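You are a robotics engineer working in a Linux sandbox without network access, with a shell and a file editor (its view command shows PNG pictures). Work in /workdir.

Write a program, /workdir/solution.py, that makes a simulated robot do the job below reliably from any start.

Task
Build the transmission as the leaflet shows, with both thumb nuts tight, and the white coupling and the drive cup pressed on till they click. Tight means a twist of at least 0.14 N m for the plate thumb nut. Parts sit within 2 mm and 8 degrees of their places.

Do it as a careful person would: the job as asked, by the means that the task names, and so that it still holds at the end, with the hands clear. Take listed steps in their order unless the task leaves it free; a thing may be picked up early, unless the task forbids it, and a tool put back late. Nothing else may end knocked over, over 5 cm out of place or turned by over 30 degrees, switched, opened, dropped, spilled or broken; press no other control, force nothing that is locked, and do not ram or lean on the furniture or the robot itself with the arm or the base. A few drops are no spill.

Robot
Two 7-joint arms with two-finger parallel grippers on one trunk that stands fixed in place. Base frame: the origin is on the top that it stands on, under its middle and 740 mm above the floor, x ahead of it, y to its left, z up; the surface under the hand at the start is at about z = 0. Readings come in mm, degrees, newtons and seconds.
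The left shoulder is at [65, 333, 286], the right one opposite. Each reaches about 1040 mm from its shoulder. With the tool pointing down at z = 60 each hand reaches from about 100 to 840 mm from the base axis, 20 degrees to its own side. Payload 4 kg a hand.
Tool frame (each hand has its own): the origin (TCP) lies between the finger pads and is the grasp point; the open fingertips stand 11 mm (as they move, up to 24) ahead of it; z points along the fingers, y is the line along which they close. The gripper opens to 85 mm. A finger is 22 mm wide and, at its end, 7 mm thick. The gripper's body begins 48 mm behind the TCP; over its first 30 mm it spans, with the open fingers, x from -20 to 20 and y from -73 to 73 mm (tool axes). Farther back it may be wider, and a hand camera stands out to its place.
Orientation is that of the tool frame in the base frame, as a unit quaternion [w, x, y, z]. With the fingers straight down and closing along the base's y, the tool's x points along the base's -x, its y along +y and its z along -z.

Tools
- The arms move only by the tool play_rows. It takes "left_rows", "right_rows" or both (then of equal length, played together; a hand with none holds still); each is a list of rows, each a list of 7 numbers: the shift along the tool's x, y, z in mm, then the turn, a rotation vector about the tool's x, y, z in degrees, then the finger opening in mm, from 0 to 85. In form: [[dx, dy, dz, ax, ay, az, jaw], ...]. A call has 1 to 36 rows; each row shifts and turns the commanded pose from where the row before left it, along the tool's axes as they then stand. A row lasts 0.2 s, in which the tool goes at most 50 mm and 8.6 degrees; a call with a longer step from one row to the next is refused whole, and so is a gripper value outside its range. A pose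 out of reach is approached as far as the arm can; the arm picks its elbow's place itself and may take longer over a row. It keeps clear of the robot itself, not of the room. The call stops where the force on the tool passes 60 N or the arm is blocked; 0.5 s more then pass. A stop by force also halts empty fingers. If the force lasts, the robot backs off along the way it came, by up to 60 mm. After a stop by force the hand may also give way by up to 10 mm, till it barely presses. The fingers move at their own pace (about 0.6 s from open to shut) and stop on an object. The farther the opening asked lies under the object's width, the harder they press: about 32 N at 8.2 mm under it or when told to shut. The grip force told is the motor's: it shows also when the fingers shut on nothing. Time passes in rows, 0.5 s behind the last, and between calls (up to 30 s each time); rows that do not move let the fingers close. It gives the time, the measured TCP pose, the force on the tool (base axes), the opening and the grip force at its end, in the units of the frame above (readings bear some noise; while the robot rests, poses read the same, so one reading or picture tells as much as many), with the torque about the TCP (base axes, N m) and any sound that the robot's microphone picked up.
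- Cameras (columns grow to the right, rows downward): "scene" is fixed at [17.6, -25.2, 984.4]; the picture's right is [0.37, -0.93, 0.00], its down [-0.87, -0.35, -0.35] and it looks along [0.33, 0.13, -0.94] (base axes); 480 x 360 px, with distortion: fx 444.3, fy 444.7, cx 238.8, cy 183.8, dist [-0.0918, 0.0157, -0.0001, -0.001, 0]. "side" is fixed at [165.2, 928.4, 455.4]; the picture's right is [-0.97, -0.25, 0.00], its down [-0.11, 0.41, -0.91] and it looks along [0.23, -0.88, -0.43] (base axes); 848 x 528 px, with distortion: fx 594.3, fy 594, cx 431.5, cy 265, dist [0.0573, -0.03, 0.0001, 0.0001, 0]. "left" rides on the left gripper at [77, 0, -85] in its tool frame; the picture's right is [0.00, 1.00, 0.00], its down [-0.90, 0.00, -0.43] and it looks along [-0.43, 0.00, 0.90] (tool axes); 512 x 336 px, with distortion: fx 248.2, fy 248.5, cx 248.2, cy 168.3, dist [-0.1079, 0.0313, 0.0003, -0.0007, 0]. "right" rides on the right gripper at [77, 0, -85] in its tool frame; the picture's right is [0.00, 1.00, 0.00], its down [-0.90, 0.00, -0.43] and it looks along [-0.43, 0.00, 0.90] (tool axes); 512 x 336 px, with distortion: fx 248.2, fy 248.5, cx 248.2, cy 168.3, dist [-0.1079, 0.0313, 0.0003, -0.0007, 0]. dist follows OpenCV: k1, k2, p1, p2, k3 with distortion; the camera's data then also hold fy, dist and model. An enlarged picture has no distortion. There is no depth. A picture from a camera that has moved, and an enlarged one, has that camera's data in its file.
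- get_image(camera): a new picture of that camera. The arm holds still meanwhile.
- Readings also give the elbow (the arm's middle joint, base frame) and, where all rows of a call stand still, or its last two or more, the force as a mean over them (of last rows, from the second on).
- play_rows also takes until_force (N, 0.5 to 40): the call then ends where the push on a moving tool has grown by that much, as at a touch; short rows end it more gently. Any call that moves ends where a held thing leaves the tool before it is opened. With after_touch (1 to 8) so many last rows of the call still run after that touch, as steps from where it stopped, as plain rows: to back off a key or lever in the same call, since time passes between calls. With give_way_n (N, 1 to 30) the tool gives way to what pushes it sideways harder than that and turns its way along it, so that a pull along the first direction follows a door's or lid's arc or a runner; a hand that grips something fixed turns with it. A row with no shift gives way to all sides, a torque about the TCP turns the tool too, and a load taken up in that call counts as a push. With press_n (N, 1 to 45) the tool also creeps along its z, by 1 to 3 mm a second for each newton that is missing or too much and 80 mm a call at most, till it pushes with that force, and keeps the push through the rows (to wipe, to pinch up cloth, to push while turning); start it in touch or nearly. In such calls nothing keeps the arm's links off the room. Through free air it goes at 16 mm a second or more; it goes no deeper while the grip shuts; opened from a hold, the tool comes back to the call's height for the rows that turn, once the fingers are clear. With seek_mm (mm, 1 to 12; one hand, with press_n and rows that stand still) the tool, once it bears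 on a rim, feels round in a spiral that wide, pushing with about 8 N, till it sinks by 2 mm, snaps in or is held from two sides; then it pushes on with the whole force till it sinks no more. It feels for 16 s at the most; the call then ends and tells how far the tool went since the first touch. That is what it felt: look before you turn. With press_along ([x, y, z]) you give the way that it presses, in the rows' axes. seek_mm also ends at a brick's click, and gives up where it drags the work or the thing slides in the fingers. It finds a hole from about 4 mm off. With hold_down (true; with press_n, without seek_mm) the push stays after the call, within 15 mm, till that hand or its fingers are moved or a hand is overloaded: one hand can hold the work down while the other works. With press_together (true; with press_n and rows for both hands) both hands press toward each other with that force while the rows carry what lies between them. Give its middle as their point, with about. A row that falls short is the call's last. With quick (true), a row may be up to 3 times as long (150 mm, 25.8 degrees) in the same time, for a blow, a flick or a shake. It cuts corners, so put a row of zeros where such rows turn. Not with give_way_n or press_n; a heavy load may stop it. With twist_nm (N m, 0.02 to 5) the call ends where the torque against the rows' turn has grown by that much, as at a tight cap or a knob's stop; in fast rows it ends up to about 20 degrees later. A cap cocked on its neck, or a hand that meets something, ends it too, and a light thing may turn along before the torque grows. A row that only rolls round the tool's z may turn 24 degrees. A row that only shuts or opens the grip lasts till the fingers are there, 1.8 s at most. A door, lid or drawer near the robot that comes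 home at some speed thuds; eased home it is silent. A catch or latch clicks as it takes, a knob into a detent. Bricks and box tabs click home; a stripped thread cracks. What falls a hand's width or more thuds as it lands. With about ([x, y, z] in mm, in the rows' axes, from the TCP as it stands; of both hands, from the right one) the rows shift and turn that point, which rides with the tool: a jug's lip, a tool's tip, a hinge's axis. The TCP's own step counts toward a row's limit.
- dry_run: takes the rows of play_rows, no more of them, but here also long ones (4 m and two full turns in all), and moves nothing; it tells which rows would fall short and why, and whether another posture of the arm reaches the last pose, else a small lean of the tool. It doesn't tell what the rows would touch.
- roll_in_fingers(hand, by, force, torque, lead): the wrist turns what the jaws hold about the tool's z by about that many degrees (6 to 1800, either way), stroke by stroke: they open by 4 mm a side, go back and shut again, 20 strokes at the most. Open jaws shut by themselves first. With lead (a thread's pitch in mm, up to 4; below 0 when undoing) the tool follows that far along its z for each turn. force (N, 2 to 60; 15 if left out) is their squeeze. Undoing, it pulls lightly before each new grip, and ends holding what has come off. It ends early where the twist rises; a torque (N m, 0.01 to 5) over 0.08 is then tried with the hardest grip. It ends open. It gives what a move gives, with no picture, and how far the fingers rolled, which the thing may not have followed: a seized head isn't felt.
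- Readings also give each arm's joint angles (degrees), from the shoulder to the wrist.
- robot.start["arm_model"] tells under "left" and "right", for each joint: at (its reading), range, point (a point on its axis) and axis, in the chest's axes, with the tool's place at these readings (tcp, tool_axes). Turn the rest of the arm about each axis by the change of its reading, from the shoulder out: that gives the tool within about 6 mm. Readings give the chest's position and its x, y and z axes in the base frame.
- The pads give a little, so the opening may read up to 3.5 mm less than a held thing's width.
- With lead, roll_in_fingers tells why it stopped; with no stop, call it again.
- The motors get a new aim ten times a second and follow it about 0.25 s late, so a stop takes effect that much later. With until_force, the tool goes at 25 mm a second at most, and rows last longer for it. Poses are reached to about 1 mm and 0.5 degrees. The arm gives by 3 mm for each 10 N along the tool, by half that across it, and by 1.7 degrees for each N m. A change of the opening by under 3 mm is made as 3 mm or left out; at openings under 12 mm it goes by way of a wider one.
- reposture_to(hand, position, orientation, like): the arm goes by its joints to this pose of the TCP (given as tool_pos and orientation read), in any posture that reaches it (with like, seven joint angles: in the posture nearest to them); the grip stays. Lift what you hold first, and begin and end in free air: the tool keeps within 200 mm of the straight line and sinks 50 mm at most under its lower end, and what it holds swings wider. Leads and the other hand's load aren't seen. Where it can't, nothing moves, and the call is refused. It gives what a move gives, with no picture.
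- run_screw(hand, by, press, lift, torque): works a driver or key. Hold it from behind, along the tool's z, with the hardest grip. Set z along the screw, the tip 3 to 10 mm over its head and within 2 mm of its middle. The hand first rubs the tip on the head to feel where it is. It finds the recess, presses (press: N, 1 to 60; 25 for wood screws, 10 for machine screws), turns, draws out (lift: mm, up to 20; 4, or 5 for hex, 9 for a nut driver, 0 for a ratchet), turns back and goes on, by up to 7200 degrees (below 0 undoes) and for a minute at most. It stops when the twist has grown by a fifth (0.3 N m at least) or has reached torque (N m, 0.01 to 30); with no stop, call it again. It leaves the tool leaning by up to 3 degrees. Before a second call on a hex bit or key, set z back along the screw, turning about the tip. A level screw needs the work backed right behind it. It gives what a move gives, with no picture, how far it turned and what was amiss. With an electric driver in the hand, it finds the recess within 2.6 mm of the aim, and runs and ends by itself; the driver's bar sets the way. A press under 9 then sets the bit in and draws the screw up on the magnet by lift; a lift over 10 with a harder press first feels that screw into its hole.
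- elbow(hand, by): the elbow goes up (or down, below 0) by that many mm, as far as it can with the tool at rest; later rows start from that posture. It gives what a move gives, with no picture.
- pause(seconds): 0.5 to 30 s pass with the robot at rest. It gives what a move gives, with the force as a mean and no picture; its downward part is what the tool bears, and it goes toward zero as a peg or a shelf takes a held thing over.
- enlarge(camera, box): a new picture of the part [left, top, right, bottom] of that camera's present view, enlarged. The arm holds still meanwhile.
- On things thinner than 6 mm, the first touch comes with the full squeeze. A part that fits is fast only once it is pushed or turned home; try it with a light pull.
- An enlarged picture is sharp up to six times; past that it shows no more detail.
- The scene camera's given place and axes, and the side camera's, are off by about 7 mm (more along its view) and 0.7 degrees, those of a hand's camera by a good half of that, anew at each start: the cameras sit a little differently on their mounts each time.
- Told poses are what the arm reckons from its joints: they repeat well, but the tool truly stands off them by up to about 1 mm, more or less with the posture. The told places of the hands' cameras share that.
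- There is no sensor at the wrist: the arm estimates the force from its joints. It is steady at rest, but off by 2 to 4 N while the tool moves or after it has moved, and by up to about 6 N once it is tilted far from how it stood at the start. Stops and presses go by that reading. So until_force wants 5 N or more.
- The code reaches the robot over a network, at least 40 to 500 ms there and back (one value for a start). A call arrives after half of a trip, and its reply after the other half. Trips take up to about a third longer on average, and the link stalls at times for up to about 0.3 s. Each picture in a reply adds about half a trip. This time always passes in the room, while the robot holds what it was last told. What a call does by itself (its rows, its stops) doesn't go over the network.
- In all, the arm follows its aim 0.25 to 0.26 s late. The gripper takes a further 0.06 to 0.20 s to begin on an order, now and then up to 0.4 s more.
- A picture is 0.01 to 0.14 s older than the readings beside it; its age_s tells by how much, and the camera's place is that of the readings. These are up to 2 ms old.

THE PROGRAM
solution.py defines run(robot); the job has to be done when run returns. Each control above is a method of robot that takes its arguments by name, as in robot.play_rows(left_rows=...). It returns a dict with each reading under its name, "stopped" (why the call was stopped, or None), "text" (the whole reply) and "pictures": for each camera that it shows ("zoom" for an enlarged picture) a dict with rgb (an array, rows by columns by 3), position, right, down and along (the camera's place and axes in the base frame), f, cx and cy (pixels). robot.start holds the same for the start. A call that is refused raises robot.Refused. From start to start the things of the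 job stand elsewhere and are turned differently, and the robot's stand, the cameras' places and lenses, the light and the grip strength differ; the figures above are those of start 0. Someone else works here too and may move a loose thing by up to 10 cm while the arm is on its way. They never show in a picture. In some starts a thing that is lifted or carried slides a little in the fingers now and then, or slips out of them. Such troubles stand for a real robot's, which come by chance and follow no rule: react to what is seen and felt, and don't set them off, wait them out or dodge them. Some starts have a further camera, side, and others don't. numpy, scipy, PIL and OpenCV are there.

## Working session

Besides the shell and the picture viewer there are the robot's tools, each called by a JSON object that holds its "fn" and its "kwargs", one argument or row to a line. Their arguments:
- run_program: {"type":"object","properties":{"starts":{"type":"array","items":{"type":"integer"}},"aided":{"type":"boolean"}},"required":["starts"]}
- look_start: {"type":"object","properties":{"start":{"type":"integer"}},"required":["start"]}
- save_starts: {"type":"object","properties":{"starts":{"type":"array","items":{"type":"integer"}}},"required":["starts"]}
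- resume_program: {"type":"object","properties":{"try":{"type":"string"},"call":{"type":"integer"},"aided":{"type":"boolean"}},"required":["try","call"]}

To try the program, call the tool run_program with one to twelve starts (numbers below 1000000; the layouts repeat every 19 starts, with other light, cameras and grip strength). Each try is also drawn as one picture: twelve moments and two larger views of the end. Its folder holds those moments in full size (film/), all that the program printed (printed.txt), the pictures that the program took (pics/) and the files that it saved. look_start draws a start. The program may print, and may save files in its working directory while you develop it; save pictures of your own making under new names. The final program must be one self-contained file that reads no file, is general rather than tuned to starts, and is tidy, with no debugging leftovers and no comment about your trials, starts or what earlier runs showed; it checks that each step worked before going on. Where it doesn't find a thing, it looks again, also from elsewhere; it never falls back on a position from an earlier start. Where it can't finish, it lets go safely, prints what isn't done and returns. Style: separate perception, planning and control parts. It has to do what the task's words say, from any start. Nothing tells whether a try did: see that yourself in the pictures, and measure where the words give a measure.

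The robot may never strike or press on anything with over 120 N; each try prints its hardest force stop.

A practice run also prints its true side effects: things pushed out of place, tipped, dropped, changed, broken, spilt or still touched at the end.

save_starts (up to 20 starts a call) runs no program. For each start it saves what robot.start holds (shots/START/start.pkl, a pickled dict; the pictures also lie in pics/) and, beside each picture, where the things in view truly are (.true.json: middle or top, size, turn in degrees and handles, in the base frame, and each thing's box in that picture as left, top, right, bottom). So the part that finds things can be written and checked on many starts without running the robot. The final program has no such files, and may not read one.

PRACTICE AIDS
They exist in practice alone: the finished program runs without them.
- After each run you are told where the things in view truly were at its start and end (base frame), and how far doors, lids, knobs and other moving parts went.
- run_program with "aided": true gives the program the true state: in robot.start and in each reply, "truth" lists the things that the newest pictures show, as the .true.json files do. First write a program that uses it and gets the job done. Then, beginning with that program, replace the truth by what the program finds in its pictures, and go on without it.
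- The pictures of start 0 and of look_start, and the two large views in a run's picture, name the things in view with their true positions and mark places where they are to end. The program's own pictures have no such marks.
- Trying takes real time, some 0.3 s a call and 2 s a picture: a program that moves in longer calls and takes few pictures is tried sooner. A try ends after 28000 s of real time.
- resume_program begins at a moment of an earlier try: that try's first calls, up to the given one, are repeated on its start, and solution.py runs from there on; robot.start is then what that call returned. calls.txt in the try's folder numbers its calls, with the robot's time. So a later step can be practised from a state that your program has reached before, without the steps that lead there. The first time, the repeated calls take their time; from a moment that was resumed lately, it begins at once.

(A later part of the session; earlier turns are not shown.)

```bash
cd /workdir; cat src/d_scene.py
```

```text
# ======================================================================================
# Perception: what lies on the table
# ======================================================================================

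CELL = 2.0
CLUTTER_TOP = 19.0
SURE, LIKELY = 0.45, 0.2  # scores of a part that needs no second guess, and of one that counts at all


@dataclass(eq=False)
class Scene:
    """What is known of the table and the things on it."""
    right: float = -430.0  # the table's edges, beyond which there may be walls
    left: float = 430.0
    far: float = 600.0
    leaflet: Solid = None
    mats: list = field(default_factory=list)
    leads: list = field(default_factory=list)
    clutter: list = field(default_factory=list)
    base: np.ndarray = None
    loose: list = field(default_factory=list)
    slots: list = field(default_factory=leaflet_steps)

    def floor(self, points):
        """The height of the table or mat under points."""
        level = np.zeros(points.shape[:-1])
        for mat in self.mats:
            level[mat.distance(points * (1, 1, 0) + (0, 0, 1)) <= 0] = MAT_TOP
        return level

    def assembly(self):
        if self.base is None:
            return []
        return [part_at(BASE, self.base)] + [part_at(s.kind, s.pose(self.base)) for s in self.slots if s.filled]

    def fixtures(self):
        return [*COLUMNS.values(), *MAST] + [self.leaflet] * (self.leaflet is not None)

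    def needed(self, kind):
        return sum(slot.kind is kind and not slot.filled for slot in self.slots)

    def missing(self, kind):
        return self.needed(kind) - sum(part.kind is kind for part in self.loose)


class Overhead:
    """A map of one level over the table, with each colour's share of the views that show a cell."""

    def __init__(self, views, hiders, level=MAT_TOP):
        fields = [view.on_level(grid(*((0, size) for size in view.rgb.shape[1::-1])), level) for view in views]
        low, high = np.vstack(fields).min(0) // CELL * CELL, np.vstack(fields).max(0)
        xs, ys = np.arange(max(low[0], -40), min(high[0], 760), CELL), np.arange(max(low[1], -800), min(high[1], 800), CELL)
        self.cells = grid(xs, ys, [level]).reshape(len(xs), len(ys), 3)
        votes = np.zeros((len(Colour), len(xs), len(ys)), np.float32)
        for view, corners in zip(views, fields):
            i, j = np.nonzero(np.outer((xs > corners[:, 0].min()) & (xs < corners[:, 0].max()),
                                       (ys > corners[:, 1].min()) & (ys < corners[:, 1].max())))
            shown = view.shows(self.cells[i, j], hiders)
            i, j = i[shown], j[shown]
            columns, rows = np.round(view.project(self.cells[i, j])).astype(int).T
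            votes[view.colours[rows, columns], i, j] += 1 / view.grain(corners.mean(0)) ** 2
        self.seen = votes.sum(0) > 0
        self.shares = votes / np.maximum(votes.sum(0), 1e-6)
        self.bare = self.shares[Colour.WOOD] + self.shares[Colour.MAT] > 0.55

    def blobs(self, mask, thinnest, smallest):
        """The cells of each patch in a mask, the largest first."""
        size = round(thinnest / CELL)
        labels, _ = ndimage.label(ndimage.binary_opening(mask, np.ones((size, size))))
        found = [self.cells[where][labels[where] == number]
                 for number, where in enumerate(ndimage.find_objects(labels), 1)]
        return sorted((cells for cells in found if len(cells) * CELL ** 2 >= smallest), key=len, reverse=True)

    def on_table(self, scene):
        x, y = self.cells[..., 0], self.cells[..., 1]
        return self.seen & (y > scene.right + 8) & (y < scene.left - 8) & (x < scene.far - 8)


def rectangle(cells):
    """The pose (x along the long side), length and width of the smallest rectangle round cells."""
    (x, y), (length, width), angle = cv2.minAreaRect(cells[:, :2].astype(np.float32))
    if width > length:
        length, width, angle = width, length, angle + 90
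    return shift(x, y) @ turn("z", angle), length + CELL, width + CELL


def slab(cells, rim, top):
    pose, length, width = rectangle(cells)
    return box((-length / 2 - rim, -width / 2 - rim, -10), (length / 2 + rim, width / 2 + rim, top), pose)


def on_mats(scene, chart):
    """The cells that lie within a mat's wooden rim."""
    inside = scene.floor(chart.cells) > 0
    return ndimage.binary_erosion(inside, iterations=4) & chart.seen


def read_room(scene, views):
    """Finds the table's edges, the mats, the leads and the leaflet."""
    chart = Overhead(views, [*COLUMNS.values(), *MAST])

    def extent(axis, share):
        bare = chart.bare.sum(1 - axis) / np.maximum(chart.seen.sum(1 - axis), 50)
        places = np.moveaxis(chart.cells, axis, 0)[ndimage.median_filter(bare, 9) > share, 0, axis]
        return places.min(), places.max()

    (scene.right, scene.left), scene.far = extent(1, 0.45), extent(0, 0.25)[1]
    teal = ndimage.binary_closing(chart.shares[Colour.MAT] >= 0.5, np.ones((5, 5)))
    scene.mats = [slab(cells, 2.5, MAT_TOP) for cells in chart.blobs(teal, 6, 5000)]
    bright = chart.shares[[Colour.BLUE, Colour.BRASS, Colour.OTHER]].sum(0) > 0.4
    scene.leads = [slab(cells, 6, CLUTTER_TOP) for cells in chart.blobs(bright & on_mats(scene, chart), 2, 400)
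                   if rectangle(cells)[1] > 130]
    for cells in chart.blobs(chart.on_table(scene) & ~chart.bare, 10, 24000)[:1]:
        rows = np.unique(cells[:, 1])
        front = np.array([cells[cells[:, 1] == y, 0].min() for y in rows])
        slope = np.median((front[40:] - front[:-40]) / (rows[40:] - rows[:-40]))
        offset = np.median(front - slope * rows)
        edge = rows[abs(front - slope * rows - offset) < 10]
        middle = (edge[0] + edge[-1]) / 2
        foot = shift(offset + slope * middle - 2, middle) @ turn("z", -math.degrees(math.atan(slope)))
        scene.leaflet = leaflet_stand(foot, (edge[-1] - edge[0]) * math.hypot(1, slope) + 8)


def views_of(point, views, hiders=(), most=3):
    """The views that show a place best: those with the finest grain that hold its surroundings too."""
    around = point + grid((-14, 0, 14), (-14, 0, 14), (0, 15))
    shares = [view.shows(around, hiders).mean() for view in views]
    ranked = sorted((view.grain(point) / share ** 3, k) for k, (view, share) in enumerate(zip(views, shares))
                    if share > 0.4)
    chosen = []
    for _, k in ranked:
        if all(np.linalg.norm(views[k].eye - other.eye) > 10 for other in chosen):
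            chosen.append(views[k])
    return chosen[:most]


def colour_share(colours, points, views, hiders=()):
    """The share of the visible points that have one of the colours."""
    seen = [sample(view.colours, view.project(points)[None], cv2.INTER_NEAREST)[0][view.shows(points, hiders)]
            for view in views]
    return np.isin(np.concatenate(seen), colours).sum() / max(sum(map(len, seen)), 1)


def find_plate(kind, views, scene, hiders):
    """The base or the loose upper plate: the red patch that its outline fits best."""
    chart, best = Overhead(views, hiders), None
    for cells in chart.blobs(ndimage.binary_closing(chart.shares[Colour.RED] >= 0.4, np.ones((5, 5))), 10, 3000):
        rough, _, _ = rectangle(cells)
        ends = apply(rough, [(-60, 0, 20), (0, 0, 20), (60, 0, 20)])
        chosen = list(dict.fromkeys(view for end in ends for view in views_of(end, views, hiders, 2)))
        levels = [0] if kind is BASE else [PLATE_REST, scene.floor(ends).max()]
        for level, flip in itertools.product(levels, (0, 180)):
            poses = [shift(z=level) @ rough @ turn("z", flip + a) for a in span(4, 2)]
            pose = search(kind.shape, poses, grid(span(24, 2), span(24, 2), [0]), chosen, 2, hiders)
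            pose = fit(kind.shape, pose, chosen, (5, 5, 0.3, 0.1, 0.1, 3), hiders, (4, 3, 2, 1.5, 1))
            score = agreement(kind.shape, pose, chosen, hiders, 2 if kind is BASE else 1)
            margin = apply(pose, grid(span(80, 8), (-35, 35), [16 if kind is BASE else 0]))
            on_block = colour_share((Colour.WOOD, Colour.MAT), margin, chosen) < 0.5
            if score > (best.score if best else LIKELY) and on_block == (kind is BASE):
                best = part_at(kind, pose, score)
    return best


def colour_match(kind, pose, views):
    """How well a part's silhouette holds its colours and stands out from its surroundings."""
    fitting, own, apart = [], [], []
    for view in views:
        covered = view.silhouette(kind.shape, pose)
        size = 2 * max(1, round(1.2 / view.grain(pose[:3, 3]))) + 1
        grown = cv2.dilate(covered, np.ones((size, size)))
        inside = view.colours[covered > 0]
        outside = view.colours[cv2.dilate(grown, np.ones((size, size))) > grown]
        if len(inside) > 50 and len(outside):
            fitting.append(np.isin(inside, (*kind.colours, Colour.GLARE)).mean())
            own.append((inside == kind.colours[0]).mean() + 0.4 * (inside == Colour.GLARE).mean())
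            apart.append(np.isin(outside, (Colour.WOOD, Colour.MAT, Colour.RED)).mean())
    if not own:
        return 0.0
    proof = min(max(own) / 0.25, 1)
    return np.mean(fitting) * (0.6 + 0.4 * proof) * (0.3 + 0.7 * np.mean(apart))


def rated(kind, pose, views, hiders):
    usual = 1 if lean(pose) < 10 else 0.85
    if kind is BEARING and pose[2, 3] < PEG_SHOULDER - 3.5:
        usual *= 0.85
    return part_at(kind, pose, usual * agreement(kind.shape, pose, views, hiders) * colour_match(kind, pose, views))


def seek_upright(kind, cells, views, scene, hiders):
    """The best upright pose of a kind with its axis through one of the cells."""
    middle, found = cells.mean(0) * (1, 1, 0), []
    levels = {*scene.floor(middle + grid(span(12, 6), span(12, 6), [0])), *[PEG_SHOULDER] * (kind is BEARING)}
    for level in levels:
        pose = search(kind.shape, [shift(*middle[:2], level)], cells * (1, 1, 0) - middle, views, 1.2, hiders)
        pose = fit(kind.shape, pose, views, (3, 3, 0.3, 0.2, 0.2, 1), hiders, (2, 1.5, 1, 0.7))
        found.append(rated(kind, pose, views, hiders))
    return max(found, key=lambda part: part.score)


def seek_fallen(kind, cells, views, scene, hiders):
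    """The best pose of a kind that lies or leans with its middle over one of the cells."""
    middle, found = cells.mean(0) * (1, 1, 0), []
    for tilt in kind.rests:
        poses = []
        for way in range(0, 360, 15):
            pose = shift(*middle) @ turn("z", way) @ turn("y", tilt) @ shift(*-kind.shape.middle)
            rims = apply(pose, kind.shape.edges[:, :3])
            poses.append(shift(z=(scene.floor(rims) - rims[:, 2]).max()) @ pose)
        pose = search(kind.shape, poses, cells * (1, 1, 0) - middle, views[:2], 1.5, hiders)
        pose = fit(kind.shape, pose, views, (3, 3, 0.3, 1, 3, 10), hiders, (3, 2.5, 2, 1.5, 1.2, 1, 0.7),
                   axes=turn("z", heading(pose @ turn("y", -90))))
        found.append(rated(kind, pose, views, hiders))
    return max(found, key=lambda part: part.score)


def patches(scene, views, hiders):
    """The patches of cells that may be parts. Steel mirrors the table, so that only a sleeve's top shows."""
    found = []
    for level in (14, 34):
        chart = Overhead(views, hiders, level)
        leads = np.zeros(chart.seen.shape, bool)
        for lead in scene.leads:
            leads |= lead.distance(chart.cells * (1, 1, 0)) < 0
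        for cells in chart.blobs(chart.on_table(scene) & ~chart.bare & ~leads, 6, 90):
            known = any(np.linalg.norm(other[:, :2] - cells[:, :2].mean(0), axis=1).min() < 5 for other in found)
            if rectangle(cells)[1] < 130 and not known:
                found.append(cells)
    return found


def find_round_parts(scene, views, wanted):
    """Adds the small parts that the views show to the scene, as many of each kind as are wanted."""
    wanted, tried = dict(wanted), {}
    while any(wanted.values()):
        hiders = scene.fixtures() + scene.assembly() + scene.loose
        guesses = []
        for cells in patches(scene, views, hiders):
            near = [solid for solid in hiders if solid.distance(cells).min() < 60]
            chosen = views_of(cells.mean(0), views, near)
            if chosen:
                key = cells.tobytes()
                if key not in tried:
                    tried[key] = guess_parts([k for k in wanted if wanted[k]], cells, chosen, scene, near)
                guesses += tried[key]
        added = []
        for part in sorted(guesses, key=lambda part: -part.score):
            clear = all(other.distance(part.middle) > 4 for other in scene.loose)
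            if wanted[part.kind] and clear and part.score > max(LIKELY, 0.6 * added[0].score if added else 0):
                wanted[part.kind] -= 1
                scene.loose.append(part)
                added.append(part)
        if not added:
            break


def guess_parts(kinds, cells, views, scene, hiders):
    """Poses of the kinds that could account for a patch of cells."""
    reach = np.unique((cells[:, None] + grid((-8, 0, 8), (-8, 0, 8), [0])).reshape(-1, 3), axis=0)
    kinds = [kind for kind in kinds if colour_share((kind.colours[0], Colour.GLARE), reach, views) > 0.02]
    guesses = [seek_upright(kind, reach, views, scene, hiders) for kind in kinds]
    if all(part.score < SURE for part in guesses) and len(cells) * CELL ** 2 > 150:
        guesses += [seek_fallen(kind, reach, views, scene, hiders) for kind in kinds]
    return guesses


def read_clutter(scene, views):
    """Notes whatever else stands on the mats or the table: holders and pegs."""
    chart = Overhead(views, scene.fixtures() + scene.assembly() + scene.loose + scene.leads)
    odd = chart.blobs(on_mats(scene, chart) & (chart.shares[Colour.WOOD] > 0.3), 2, 8)
    odd += chart.blobs(chart.on_table(scene) & ~chart.bare, 6, 150)
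    scene.clutter = [slab(cells, 0, CLUTTER_TOP) for cells in odd]
    scene.clutter += [post(5, 0, PEG_SHOULDER + BEARING.height - 0.5, part.pose @ shift(z=-PEG_SHOULDER))
                      for part in scene.loose if part.kind is BEARING and part.pose[2, 3] > PEG_SHOULDER - 2]


def settled(part, views, hiders):
    """A part found roughly, measured finely in close views."""
    pose = part.pose
    if lean(pose) < 10:
        pose = fit(part.shape, pose, views, (2, 2, 2, 0.3, 0.3, 1), hiders)
    else:
        pose = fit(part.shape, pose, views, (2, 2, 1, 1, 6, 6), hiders, axes=turn("z", heading(pose @ turn("y", -90))))
    return rated(part.kind, pose, views, hiders)


def find_again(part, views, scene):
    """A loose part as close views show it, or None if it is no longer near its place."""
    kind = part.kind
    hiders = [other for other in scene.fixtures() + scene.assembly() + scene.loose
              if other is not part and other.distance(part.middle) < 120]
    if kind is PLATE:
        pose = search(kind.shape, [part.pose @ turn("z", a) for a in span(2, 1)],
                      grid(span(8, 1), span(8, 1), span(2, 2)), views, 1, hiders)
        pose = fit(kind.shape, pose, views, (3, 3, 2, 0.5, 0.5, 3), hiders, (2.5, 2, 1.5, 1, 0.7, 0.5))
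        found = part_at(kind, pose, agreement(kind.shape, pose, views, hiders))
    else:
        cells = part.middle + grid(span(11, 1), span(11, 1), [0])
        found = settled(seek_upright(kind, cells, views, scene, hiders), views, hiders)
        if found.score < SURE or lean(part.pose) > 10:
            fallen = settled(seek_fallen(kind, cells[::2], views, scene, hiders), views, hiders)
            found = max(found, fallen, key=lambda guess: guess.score)
    return found if found.score > LIKELY else None


def find_base_again(views, scene):
    """The base's pose in close views of the assembly, or None if it is no longer near its place."""
    base, *built = scene.assembly()
    lead = next((part for part in built if part.kind is PLATE), base)
    hiders = [part for part in (base, *built) if part is not lead]
    pose = search(lead.shape, [lead.pose @ turn("z", a) for a in span(1.5, 1.5)],
                  grid(span(7, 0.8), span(7, 0.8), span(1.5, 1.5)), views, 0.8, hiders)
    pose = fit(lead.shape, pose, views, (3, 3, 1.5, 0.15, 0.15, 2), hiders, (2, 1.5, 1, 0.7, 0.5, 0.4))
    if agreement(lead.shape, pose, views, hiders) < 0.35:
        return None
    return pose @ inverse(lead.pose) @ base.pose


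def find_seat(slot, views, scene):
    """A slot's pose, measured on the very part that it is to go on or into."""
    parts = scene.assembly()
    host = min((part for part in parts if part.kind is slot.host),
               key=lambda part: np.linalg.norm(part.middle - slot.pose(scene.base)[:3, 3]))
    hiders = [part for part in parts if part is not host]
    pose = fit(host.shape, host.pose, views, (0.7, 0.7, 0.3, 0.05, 0.05, 0.3), hiders, (1, 0.7, 0.5, 0.4))
    return pose @ inverse(host.pose) @ slot.pose(scene.base)


def find_in_hand(kind, expected, tool, views):
    """A held part as the hand's camera sees it. It may have slid or turned between the pads."""
    shape, pivot = kind.shape, tool @ shift(z=20)
    poses = [pivot @ turn("y", angle) @ inverse(pivot) @ expected for angle in (0, -6, 6, -12, 12, -20, 20)]
    shifts = grid(span(6, 0.5), [0], span(8, 0.5)) @ tool[:3, :3].T
    guesses = []
    for start in (expected, search(shape, poses[:1], shifts, views, 0.4), search(shape, poses, shifts, views, 0.4)):
        pose = fit(shape, start, views, (2, 0.6, 2, 0.5, 3, 0.7), (), (1.2, 1, 0.7, 0.5, 0.4, 0.3, 0.3), expected, tool)
        guesses.append(part_at(kind, pose, agreement(shape, pose, views, (), 0.2)))
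    guesses[0].score *= 1.1
    return max(guesses, key=lambda guess: guess.score)


def find_in_slot(slot, views, scene):
    """The slot's part as it sits at or near its place."""
    shape, seat = slot.kind.shape, slot.pose(scene.base)
    hiders = [part for part in scene.assembly() if not np.allclose(part.pose, seat) or part.kind is not slot.kind]
    guesses = []
    for start in (seat, search(shape, [seat], grid(span(3, 1), span(3, 1), np.arange(0, 10)), views, 0.6, hiders)):
        pose = fit(shape, start, views, (2, 2, 3, 4, 4, 1), hiders, (1.2, 1, 0.7, 0.5, 0.4, 0.4))
        guesses.append(part_at(slot.kind, pose, agreement(shape, pose, views, hiders)))
    return max(guesses, key=lambda guess: guess.score)
```

```bash
cd /workdir; cat src/e_plan.py src/f_grasp.py src/g_arm.py
```

```text
# ======================================================================================
# Planning: reach
# ======================================================================================

class Chain:
    """The kinematics of one arm."""

    def __init__(self, start, hand):
        model, chest = start["arm_model"][hand], np.array(start["chest position"], float)
        self.zero, self.limits = np.array(model["at"], float), np.array(model["range"], float)
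        self.points, self.axes = np.array(model["point"]) + chest, unit(np.array(model["axis"], float))
        self.tool = frame(np.array(model["tool_axes"]).T, model["tcp"] + chest)
        self.crosses = [np.cross(np.eye(3), axis) for axis in self.axes]

    def forward(self, joints):
        """The tool's pose, and a point on and the direction of each joint's axis."""
        rotation, offset, points, axes = np.eye(3), np.zeros(3), [], []
        for angle, point, axis, cross in zip(np.radians(joints - self.zero), self.points, self.axes, self.crosses):
            points.append(rotation @ point + offset)
            axes.append(rotation @ axis)
            rotation = rotation @ (np.eye(3) + math.sin(angle) * cross + (1 - math.cos(angle)) * cross @ cross)
            offset = points[-1] - rotation @ point
        return frame(rotation, offset) @ self.tool, np.array(points), np.array(axes)

    def solve(self, pose, near=None):
        """The joint angles for a tool pose with the elbow up, or None if the joints don't allow it."""
        wrist = pose[:3, 3] - WRIST_LENGTH * pose[:3, 2] - self.points[1]
        if not 230 < np.linalg.norm(wrist) < 735:
            return None
        if near is None:
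            azimuth = math.degrees(math.atan2(wrist[1], wrist[0])) * self.axes[0][2]
            near = np.array([azimuth, 30, 0, 100, 0, 50, 0])
            near[6] = heading(inverse(self.forward(near)[0]) @ pose) * np.sign(self.axes[6] @ self.tool[:3, 2])
        joints = np.array(near, float)
        for _ in range(25):
            now, points, axes = self.forward(joints)
            error = np.r_[pose[:3, 3] - now[:3, 3],
                          300 * Rotation.from_matrix(pose[:3, :3] @ now[:3, :3].T).as_rotvec(),
                          -300 * math.radians(joints[2])]
            if abs(error).max() < 0.3:
                joints = (joints + 180) % 360 - 180
                return joints if self.margin(joints) > 0 else None
            slope = np.vstack([np.cross(axes, now[:3, 3] - points).T, 300 * axes.T, 300 * np.eye(7)[2]])
            step = np.linalg.solve(slope.T @ slope + 50 * np.eye(7), slope.T @ error)
            joints += np.degrees(step / max(1, abs(step).max() / 0.5))
        return None

    def margin(self, joints):
        """How far the joints are from their ends, from a stretched elbow and from a straight wrist."""
        ends = np.minimum(joints - self.limits[:, 0], self.limits[:, 1] - joints) - (5, 5, 5, 2.5, 5, 4, 12)
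        return min(ends.min(), joints[3] - 18, abs(joints[5]) - 9)


# ======================================================================================
# Planning: free room and routes
# ======================================================================================

PARKED = np.array([0.0, -10, 0, 68, 0, 62, 0])
TRAVEL_HEIGHT = 100.0  # of the lowest point of hand and load; the finished transmission is lower


def gap(points, solids, radii=0.0):
    """The least distance from points, or from balls round them, to solids."""
    least = 60.0
    low, high = points.min(0), points.max(0)
    for solid in solids:
        middle = solid.middle
        if np.linalg.norm(np.clip(middle, low, high) - middle) < solid.shape.size + np.max(radii) + least:
            least = min(least, (solid.distance(points) - radii).min())
    return least


def arm_solids(chain, joints):
    """An arm at rest, as the other one has to keep clear of it."""
    tool, points, _ = chain.forward(joints)
    bones = ((points[1], points[3], 60), (points[3], points[5], 58), (points[5], tool[:3, 3], 80))
    return [post(radius, -50, np.linalg.norm(end - start) + 40, along(start, end)) for start, end, radius in bones]


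class Room:
    """The free room of one arm, with one loose part left out."""

    def __init__(self, scene, hand, chain, other_arm, without=None):
        self.chain, self.column = chain, COLUMNS[hand]
        walls = [box((-900, -2000, -800), (2000, scene.right, 2000)), box((-900, scene.left, -800), (2000, 2000, 2000)),
                 box((scene.far + 20, -2000, -800), (2000, 2000, 2000))]
        self.hard = walls + other_arm + [solid for solid in scene.fixtures() if solid is not self.column]
        self.ground = scene.mats + [box((-900, -2000, -50), (2000, 2000, 0))]
        self.built = scene.assembly()
        self.things = [part for part in scene.loose if part is not without] + scene.clutter + scene.leads

    def link_gap(self, postures):
        """How far the arm's links stay from everything, over several postures."""
        joints = np.array([self.chain.forward(posture) for posture in postures], dtype=object)
        tools, points = np.stack(joints[:, 0]), np.stack(joints[:, 1])
        flange = tools[:, :3, 3] - 190 * tools[:, :3, 2]
        upper = np.linspace(points[:, 1], points[:, 3], 9)[2:].reshape(-1, 3)
        lower = np.vstack([np.linspace(points[:, 3], points[:, 5], 8), np.linspace(points[:, 5], flange, 4)]).reshape(-1, 3)
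        return min(gap(np.vstack([upper, lower]), self.hard + self.ground + self.built + self.things, 54),
                   gap(lower, [self.column], 50))

    def hand_cost(self, tool, opening, width):
        """A price for how near the hand comes to things on its way down and as it shuts; None if too near."""
        spread = apply(tool, hand_points(opening))
        closing = np.vstack([spread, apply(tool, hand_points(width))])
        if gap(closing, self.ground + self.built) < 0.8:
            return None
        swept = np.vstack([closing] + [spread + (0, 0, rise) for rise in (14, 35, 70)])
        things, hard = gap(swept, self.things), gap(swept, self.hard + [self.column])
        if things < 1.5 or hard < 8 or gap(swept, self.built) < 0.8:
            return None
        return max(0, 8 - things) / 2.5 + max(0, 30 - hard) / 8

    def posture(self, tool, near=None):
        """The joint angles for a tool pose and a price for them, or None if the arm can't stand so."""
        joints = self.chain.solve(tool, near)
        if joints is None or (room := self.link_gap([joints])) < 5:
            return None
        return joints, max(0, 14 - self.chain.margin(joints)) / 5 + max(0, 30 - room) / 10

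    def passable(self, start, end, outline):
        """Whether the straight way between two postures is free for the arm and the points of hand and load."""
        postures = np.linspace(start, end, math.ceil(abs(end - start).max() / 5) + 2)
        tools = [self.chain.forward(posture)[0] for posture in postures]

        def hand_gap(chosen):
            points = np.vstack([apply(tool, outline) for tool in chosen])
            return gap(points, self.hard + [self.column] + self.ground + self.built + self.things)

        at_ends = min(hand_gap([tools[0], tools[-1]]), self.link_gap([start, end]))
        return min(hand_gap(tools), self.link_gap(postures)) > min(18, at_ends - 2)

    def route(self, start, end, outline):
        """The postures by which the arm gets from one to another."""
        if self.passable(start, end, outline):
            return [end]
        vias = [PARKED]
        for share, rise in itertools.product((0.5, 0, 1), (60, 150, 260)):
            between = start + share * (end - start)
            tool = shift(z=rise) @ self.chain.forward(between)[0]
            inward = (330, 0.55 * self.column.pose[1, 3], tool[2, 3]) - tool[:3, 3]
            for pull in (0, 0.5, 1):
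                found = self.posture(shift(*(pull * inward)) @ tool, between)
                vias += [found[0]] if found and found[1] < 3 else []
        nodes = [start, *vias, end]
        free = cache(lambda a, b: self.passable(nodes[a], nodes[b], outline))
        ways = [(0, *via, len(nodes) - 1) for count in (1, 2)
                for via in itertools.permutations(range(1, len(nodes) - 1), count)]
        for way in sorted(ways, key=lambda way: sum(20 + abs(nodes[a] - nodes[b])[:6].max() for a, b in zip(way, way[1:]))):
            if free(*way[:2]) and free(*way[-2:]) and free(*way[1:3]):
                return [nodes[k] for k in way[1:]]
        raise Trouble("there is no free way for the arm")


# ======================================================================================
# Planning: grips and transfers
# ======================================================================================

@dataclass(eq=False)
class Grip:
    tool: np.ndarray  # in the part's frame
    width: float
    tilt: float
    cost: float


@cache
def grips(kind):
    """The ways to hold a kind of part, the best first."""
    if kind is PLATE:
        return [Grip(TOOL_DOWN @ shift(z=-fingertip(56)), 56, 0, 0)]
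    found = []
    tilts = (0, 5, -5, 10, -10, 15, -15, 22, -22, 30, 40, 50, 60, -40, 75, 90, -60, -90)
    for (rank, (z0, z1, width)), tilt, share in itertools.product(enumerate(kind.zones), tilts, (1, 0.7, 1.5)):
        tip, axis = fingertip(width), grid([0], [0], np.arange(z0, z1, 0.25) + 0.125)
        low_side = -np.sign(tilt)
        exits = [(0, 0)] if abs(tilt) < 22 else [(5, 0), (9, 0)] if abs(tilt) < 45 else [(9, 0), (11, 3), (11, 6)]
        for across, behind in exits:
            lowest = z1 - min(share * kind.hold, z1 - z0)
            tool = shift(z=lowest) @ turn("y", tilt) @ TOOL_DOWN @ shift(-low_side * across, 0, behind - tip)
            local = apply(inverse(tool), axis)
            depth = np.minimum(PAD_HALF_WIDTH - abs(local[:, 0]), tip - local[:, 2])
            contact = 0.25 * (depth > 0).sum()
            clear = kind.shape.distance(apply(tool, hand_points(width + 3))).min() > 0
            if clear and contact > 0.6 * kind.hold and depth.max() > 2.5 and (share <= 1 or tilt):
                cost = abs(tilt) / (12 if tilt > 0 else 8) + 4 * max(0, 1 - contact / kind.hold) + 1.5 * rank
                found.append(Grip(tool, width, tilt, cost + max(0, 4 - depth.max()) / 2 + 0.2 * (share > 1)))
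    return sorted(found, key=lambda grip: grip.cost)


@dataclass(eq=False)
class Stance:
    """How the hand stands at a part's pose, and over it."""
    part: np.ndarray
    opening: float
    rise: float
    joints: np.ndarray
    cost: float


@dataclass(eq=False)
class Transfer:
    """Which hand takes which part, and how. Without a slot, the part is only stood upright for a better grip."""
    hand: str
    part: Part
    grip: Grip
    pick: Stance
    place: Stance
    slot: Slot
    cost: float


def spins(pose, kind):
    """The poses that a part can't be told from, as far as they offer a grip from above."""
    if kind is PLATE:
        return [pose]
    flipped = pose @ shift(z=kind.height) @ turn("x", 180)
    ends = [end for end in (pose, flipped) if lean(end) < 105] if kind.reversible else [pose]
    return [spun_like(end, turn("y", -90) if lean(end) > 10 else np.eye(4)) @ turn("z", angle)
            for end in ends for angle in range(0, 360, 15)]


def best_stance(room, kind, poses, grip, openings, near, mouth=0.0):
    """The cheapest way to stand at one of a part's poses with a grip, or None."""
    best = None
    for pose in poses:
        tool = pose @ grip.tool
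        if lean(tool) < 88 or (found := room.posture(tool)) is None:
            continue
        joints, cost = found
        cost += abs(joints[6] - near[6]) / 250 + (180 - lean(tool)) / 40
        if best and cost >= best.cost:
            continue
        costs = [(price + 0.7 * k, opening) for k, opening in enumerate(openings)
                 if (price := room.hand_cost(tool, opening, grip.width)) is not None]
        lowest = min(apply(tool, hand_points(openings[0]))[:, 2].min(), Solid(kind.shape, pose).corners()[:, 2].min())
        rise = max(TRAVEL_HEIGHT - lowest, mouth + 25 - pose[2, 3])
        if costs and (above := room.posture(shift(z=rise) @ tool, joints)):
            cost += min(costs)[0] + above[1] / 2
            if best is None or cost < best.cost:
                best = Stance(pose, min(costs)[1], rise, above[0], cost)
    return best


def free_spots(scene, most=4):
    """Bare places on the table, far from other things and within easy reach."""
    places = grid(np.arange(140, 460, 20), np.arange(-300, 301, 20), [3])
    solids = scene.fixtures() + scene.assembly() + scene.mats + scene.loose + scene.clutter
    room = np.minimum(np.min([solid.distance(places) for solid in solids], 0), 55) - abs(places[:, 1]) / 50
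    spots = []
    for k in np.argsort(-room):
        if room[k] > 20 and all(np.linalg.norm(places[k] - spot) > 60 for spot in spots):
            spots.append(places[k])
    return [shift(*spot[:2]) for spot in spots[:most]]


def plan_transfer(scene, slot, rooms, postures, busy):
    """The cheapest transfer of a loose part into a slot. rooms(hand, part) gives an arm's free room."""
    kind, seat = slot.kind, shift(z=slot.kind.drop) @ slot.pose(scene.base)
    parts = [part for part in scene.loose if part.kind is kind]
    if not parts:
        raise Trouble(f"no {kind.name} is in sight")

    def cheapest(choices, targets, goal):
        best = None
        for grip, hand in itertools.product(choices, postures):
            least = grip.cost + 1.5 * (hand != busy)
            for turned, part in itertools.product(range(1 + (kind is PLATE)), parts):
                if best and least + 1.5 >= best.cost:
                    continue
                held = Grip(turn("z", 180 * turned) @ grip.tool, grip.width, grip.tilt, grip.cost)
                room, wide = rooms(hand, part), [min(grip.width + extra, FULL_OPENING) for extra in (16, 9)]
                pick = best_stance(room, kind, spins(part.pose, kind), held, wide, postures[hand])
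                if pick is None or best and least + pick.cost >= best.cost:
                    continue
                place = best_stance(room, kind, targets, held, [grip.width + 8], pick.joints, slot.mouth)
                if place and (best is None or least + pick.cost + place.cost < best.cost):
                    best = Transfer(hand, part, held, pick, place, goal, least + pick.cost + place.cost)
        return best

    plan = cheapest([grip for grip in grips(kind) if abs(grip.tilt) <= kind.most_tilt], spins(seat, kind), slot)
    plan = plan or cheapest(grips(kind), [pose for spot in free_spots(scene) for pose in spins(spot, kind)[::2]], None)
    if plan is None:
        raise Trouble(f"the {kind.name} is out of reach")
    return plan


# ======================================================================================
# Control: one arm
# ======================================================================================

class Link:
    """The calls to the robot, and the newest readings."""

    def __init__(self, robot):
        self.robot, self.readings = robot, dict(robot.start)

    def call(self, control, **arguments):
        try:
            reply = getattr(self.robot, control)(**arguments)
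        except self.robot.Refused as refusal:
            raise Trouble(f"{control} was refused: {refusal}") from None
        self.readings.update(reply)
        return reply


class Arm:
    def __init__(self, link, hand):
        self.link, self.hand = link, hand
        start = link.robot.start
        self.chain, self.camera = Chain(start, hand), Camera(start["pictures"][hand], self.pose)
        self.aim, self.jaw = self.pose, min(self.opening, FULL_OPENING)

    def reading(self, name):
        return np.array(self.link.readings[f"{self.hand}_{name}"], float)

    @property
    def pose(self):
        return frame(Rotation.from_quat(np.roll(self.reading("orientation"), -1)).as_matrix(), self.reading("tool_pos"))

    @property
    def joints(self):
        return self.reading("joint angles")

    @property
    def opening(self):
        return float(self.reading("grip_width"))

    def play(self, rows, **options):
        rows = [[float(value) for value in row] + [float(self.jaw)] for row in rows]
        return self.link.call("play_rows", **{f"{self.hand}_rows": rows}, **options)

    def move(self, goal, stride=40.0, **options):
        """Goes straight to a pose. Returns why the move was stopped, or None."""
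        whole = untwist(inverse(self.aim) @ goal)
        count = max(1, math.ceil(max(np.linalg.norm(whole[:3]) / stride, np.linalg.norm(whole[3:]) / 8)))
        poses = [self.aim @ twist(whole * k / count) for k in range(count + 1)]
        rows = [untwist(inverse(a) @ b) for a, b in zip(poses, poses[1:])]
        for first in range(0, count, 36):
            stopped = self.play(rows[first:first + 36], **options)["stopped"]
            if stopped:
                self.aim = self.pose
                return stopped
        self.aim = goal
        return None

    def swing(self, goal, joints):
        """Goes to a pose by the joints. Returns why the move was stopped, or None."""
        quaternion = np.roll(Rotation.from_matrix(goal[:3, :3]).as_quat(), 1)
        stopped = self.link.call("reposture_to", hand=self.hand, position=goal[:3, 3].tolist(),
                                 orientation=quaternion.tolist(), like=joints.tolist())["stopped"]
        self.aim = self.pose if stopped else goal
        return stopped

    def set_jaw(self, opening):
        self.jaw = min(max(opening, 0.0), FULL_OPENING)
        self.play([np.zeros(6)])

    def picture(self, box):
        reply = self.link.call("enlarge", camera=self.hand, box=[int(round(value)) for value in box])
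        return View(reply["pictures"]["zoom"], self.camera, Solid(finger_shape(self.opening), self.pose))

    def look_at(self, points):
        return self.picture(self.camera.box_around(points, self.pose))
```

```bash
cd /workdir; cat dev/common.py dev/plan_test.py dev/scene_test.py dev/t_survey.py; cat dev/all_scenes.sh; ls /tmp/scene*.pkl; ls start0/pics shots/0 shots/0/pics
```

```text
import sys, pickle, glob, os, time
sys.path.insert(0,'/workdir/dev')
from mont import mont
_src=''.join(open(f).read() for f in sorted(glob.glob('/workdir/src/*.py')))
open('/tmp/sol_all.py','w').write(_src)
sys.path.insert(0,'/tmp')
from sol_all import *
import sol_all
np.set_printoptions(precision=2,suppress=True,linewidth=160)
class FakeRobot:
    class Refused(Exception): pass
    def __init__(s,start): s.start=start
def load(s):
    f=sorted(glob.glob(f'/workdir/runs/*_start{s}/survey.pkl'))[-1]
    return pickle.load(open(f,'rb'))
class Cam:
    def __init__(s,c=np.eye(4),wood=None): s.correction=c; s.wood=wood
def mkview(d,cam=None):
    v=View(d,cam or Cam(),[Solid(finger_shape(min(d['w'],85)),d['tool'])]); v.hand=d['hand']; return v
def draw(v,items,im=None,sc=1):
    im=v.rgb.copy() if im is None else im
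    if sc!=1: im=cv2.resize(im,None,fx=sc,fy=sc,interpolation=cv2.INTER_CUBIC)
    for sh,pose,col in items:
        p,_,_=v.outline(sh,pose)
        for x,y in (v.project(p)+.5)*sc-.5: 
            im[int(round(y)),int(round(x))]=col
    return im
STARTS=[0,1,21,22,23,5,25,26,27,28,29,11,31,32,33,34,35,36,37]
def truth(o,name): return [t for t in o['truth'] if t['name']==name]
NAMES={'sealed bearing':BEARING,'small gear':SMALL_GEAR,'idler gear':IDLER_GEAR,'large gear':LARGE_GEAR,'pillar sleeve':SLEEVE,'plate thumb nut':NUT,'motor coupling':COUPLING}
def survey_views(s,o=None,cal=True):
    o=o or load(s); C=pickle.load(open('/workdir/dev/corr.pkl','rb'))
    cams={h:Cam(C[s,h] if cal else np.eye(4)) for h in ('left','right')}
    V=[mkview(d,cams[d['hand']]) for d in o['survey'] if d['tool'][2,3]<400]
    for h in cams: cams[h].wood=wood_tint([v for v in V if v.hand==h])
    return V
PAL=np.array([(200,170,120),(80,150,160),(220,0,0),(0,0,255),(255,160,0),(200,200,200),(0,0,0),(255,255,255),(255,0,255)],np.uint8)
def chart_image(ch,solids=(),sc=2):
    im=PAL[ch.shares.argmax(0)]*ch.seen[...,None]
    im=cv2.resize(im,None,fx=sc,fy=sc,interpolation=cv2.INTER_NEAREST).copy()
    for so,col in solids:
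        c=so.corners(); p=np.stack([(c[:,1]-ch.cells[0,0,1])/CELL,(c[:,0]-ch.cells[0,0,0])/CELL],1)*sc
        cv2.polylines(im,[cv2.convexHull(p.astype(np.int32))],True,col,1)
    return im[::-1,::-1].copy()
from common import *
S=[int(a) for a in sys.argv[1:]] or STARTS
for s in S:
    sc=pickle.load(open(f'/tmp/scene{s}.pkl','rb')); o=load(s); sc.slots=leaflet_steps()
    K={k.name:k for k in (*ROUND_KINDS,PLATE)}
    sc.loose=[part_at(K[p.kind.name],p.pose,p.score) for p in sc.loose]
    ch={h:Chain(o['start'],h) for h in ('left','right')}; other={'left':'right','right':'left'}
    rooms=lambda h,p=None: Room(sc,h,ch[h],arm_solids(ch[other[h]],PARKED),p)
    post_={h:PARKED for h in ch}; busy='left'; line=''; t0=time.time(); tr=0
    for slot in sc.slots:
        for k in range(3):
            try: p=plan_transfer(sc,slot,rooms,post_,busy)
            except Trouble as e: line+=f'\n   FAIL {slot.name} {e} {[q.middle.round() for q in sc.loose if q.kind is slot.kind]}\n'; break
            t1=time.time(); n=''
            try:
                a=PARKED if p.hand!=busy else post_[p.hand]
                out=hand_points(p.pick.opening)[::5]
                n=f'{len(rooms(p.hand).route(a,p.pick.joints,out))}{len(rooms(p.hand,p.part).route(p.pick.joints,p.place.joints,out))}'
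            except Trouble as e: n='NOROUTE'
            tr+=time.time()-t1
            line+=f' {slot.kind.name[:3]}:{p.hand[0]}'+(f'/t{p.grip.tilt}' if p.grip.tilt else '')+(f'/w{p.grip.width}' if p.grip.width!=slot.kind.zones[0][2] else '')+(f'/c{p.cost:.0f}' if p.cost>4 else '')+(f'/r{n}' if n!='11' else '')+('' if p.slot else '/RELAY')
            busy=p.hand; post_={h:PARKED for h in ch}; post_[p.hand]=p.place.joints; sc.loose.remove(p.part)
            if p.slot: break
            sc.loose.append(part_at(slot.kind,p.place.part))
        slot.filled=True
    print(s,f'{time.time()-t0:.0f}s/{tr:.0f}',line,flush=True)
from common import *
S=[int(a) for a in sys.argv[1:]] or STARTS
ims=[]
for s in S:
    o=load(s); t0=time.time(); V=survey_views(s,o,False); sc=Scene()
    read_room(sc,V); t1=time.time()
    b=find_plate(BASE,V,sc,sc.fixtures()); tb=truth(o,'transmission base')[0]; t2=time.time()
    msg=f'{s}: bounds {sc.right:.0f} {sc.left:.0f} {sc.far:.0f} mats {len(sc.mats)} leaf {sc.leaflet.pose[:2,3].round()} {sc.leaflet.shape.high[1]*2:.0f} {heading(sc.leaflet.pose):.1f} base {(b.pose[:2,3]-tb["centre"][:2]).round()} {heading(b.pose)-tb["yaw"]:.1f} {b.score:.2f}'
    V=survey_views(s,o); read_room(sc,V); sc.base=shift(*tb['centre'][:2])@turn('z',tb['yaw'])
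    p=find_plate(PLATE,V,sc,sc.fixtures()+sc.assembly()); sc.loose.append(p); tp=truth(o,'upper plate')[0]; t3=time.time()
    msg+=f' plate {(p.middle-tp["centre"]).round()} {heading(p.pose)-tp["yaw"]:.1f} {p.score:.2f}'
    find_round_parts(sc,V,{k:sc.needed(k) for k in ROUND_KINDS}); t4=time.time(); read_clutter(sc,V)
    print(msg,'clutter',len(sc.clutter),'t',np.diff([t0,t1,t2,t3,t4,time.time()]).round(1))
    line=''
    for t in o['truth']:
        k=NAMES.get(t['name'])
        if not k: continue
        c=[q for q in sc.loose if q.kind is k and np.linalg.norm(q.middle-t['centre'])<8]
        if not c: line+=f' MISS {k.name} {t["centre"]} {t["tilt"]};'; continue
        q=c[0]; e=np.linalg.norm(q.middle-t['centre']); dl=lean(q.pose)-t['tilt']
        line+=(f' {k.name[:4]} {q.score:.2f}' if q.score<.42 or e>3 or abs(dl)>1.5 else '')+(f' !e{e:.0f}' if e>3 else '')+(f' !lean{lean(q.pose):.0f}/{t["tilt"]}' if abs(dl)>1.5 else '')
    print('   ',line,[(q.kind.name,q.middle.round().tolist(),round(q.score,2)) for q in sc.loose if q.kind is CUP or not any(np.linalg.norm(q.middle-t['centre'])<8 and NAMES.get(t['name'],PLATE) is q.kind for t in o['truth'])])
    pickle.dump(sc,open(f'/tmp/scene{s}.pkl','wb'))
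    if len(S)<5: ims.append(chart_image(Overhead(V,sc.fixtures()),[(m,(0,255,0)) for m in sc.mats+[sc.leaflet]]+[(m,(255,255,0)) for m in sc.loose]+[(m,(255,0,255)) for m in sc.clutter]))
if ims: mont(ims,1,'/tmp/a.png')
import pickle
def run(robot):
    link=Link(robot); arms={h:Arm(link,h) for h in ('left','right')}; out=dict(survey=[],cal={},truth=robot.start.get('truth'),start={k:v for k,v in robot.start.items()})
    def keep(a,v): return dict(rgb=v.rgb,f=v.focal,cx=v.centre[0],cy=v.centre[1],right=v.told[:3,0],down=v.told[:3,1],along=v.told[:3,2],position=v.told[:3,3],tool=a.pose,w=a.opening,hand=a.hand,q=a.joints)
    def go(a,T):
        q=a.chain.solve(T)
        if q is None: print('no ik',a.hand,T[:3,3]); return False
        s=a.swing(T,q)
        if s: print(s)
        return True
    def park(a):
        q=np.array([0,-5,0,65,0,60,0.]); a.swing(a.chain.forward(q)[0],q)
    for a in arms.values(): a.move(shift(z=max(0,330-a.pose[2,3]))@a.aim)
    b=[t for t in robot.start['truth'] if t['name']=='transmission base'][0]
    base=shift(*b['centre'][:2])@turn('z',b['yaw'])
    park(arms['right'])
    for h,sg in (('left',1),('right',-1)):
        a=arms[h]
        for x,y,yaw in ((215,400,180),(180,130,180),(430,130,180),(430,390,180)):
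            T=turn('z',yaw)@turn('y',13)@TOOL_DOWN; T[:3,3]=np.array([x,sg*y,420])-T[:3,:3]@a.mount[:3,3]
            t=link.readings['t']
            if go(a,T):
                for box in ((80,0,256,116),(240,0,416,116),(80,104,256,220),(240,104,416,220)):
                    out['survey'].append(keep(a,a.picture(box)))
        L=[]
        for yaw,dx,z in ((180,0,200),(180,40,135),(180,-40,135),(180+sg*-90,0,135),(180+sg*90,0,135),(180+sg*170,0,135)):
            T=shift(base[0,3]+dx,base[1,3]+dx*.7,z)@turn('z',yaw)@TOOL_DOWN
            if go(a,T): L.append(keep(a,a.look_at(apply(base,grid([-90,90],[-30,30],[24])))))
        out['cal'][h]=L
        a.move(shift(z=150)@a.aim); park(a)
    pickle.dump(out,open('survey.pkl','wb'))
export OMP_NUM_THREADS=1 OPENBLAS_NUM_THREADS=1; (python3 scene_test.py 0 1 21 22 23 5 25 26 27 28 > /tmp/o1 2>&1 & python3 scene_test.py 29 11 31 32 33 34 35 36 37 > /tmp/o2 2>&1; wait); cat /tmp/o1 /tmp/o2 | sed 's/np.float64//g'
/tmp/scene0.pkl
/tmp/scene1.pkl
/tmp/scene11.pkl
/tmp/scene21.pkl
/tmp/scene22.pkl
/tmp/scene23.pkl
/tmp/scene25.pkl
/tmp/scene26.pkl
/tmp/scene27.pkl
/tmp/scene28.pkl
/tmp/scene29.pkl
/tmp/scene31.pkl
/tmp/scene32.pkl
/tmp/scene33.pkl
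/tmp/scene34.pkl
/tmp/scene35.pkl
/tmp/scene36.pkl
/tmp/scene37.pkl
/tmp/scene5.pkl
shots/0:
pics
start.pkl

shots/0/pics:
000_left.json
000_left.png
000_left.true.json
000_right.json
000_right.png
000_right.true.json
000_scene.json
000_scene.png
000_scene.true.json
000_side.json
000_side.png
000_side.true.json

start0/pics:
000_left.json
000_left.png
000_right.json
000_right.png
000_scene.json
000_scene.png
000_side.json
000_side.png
```

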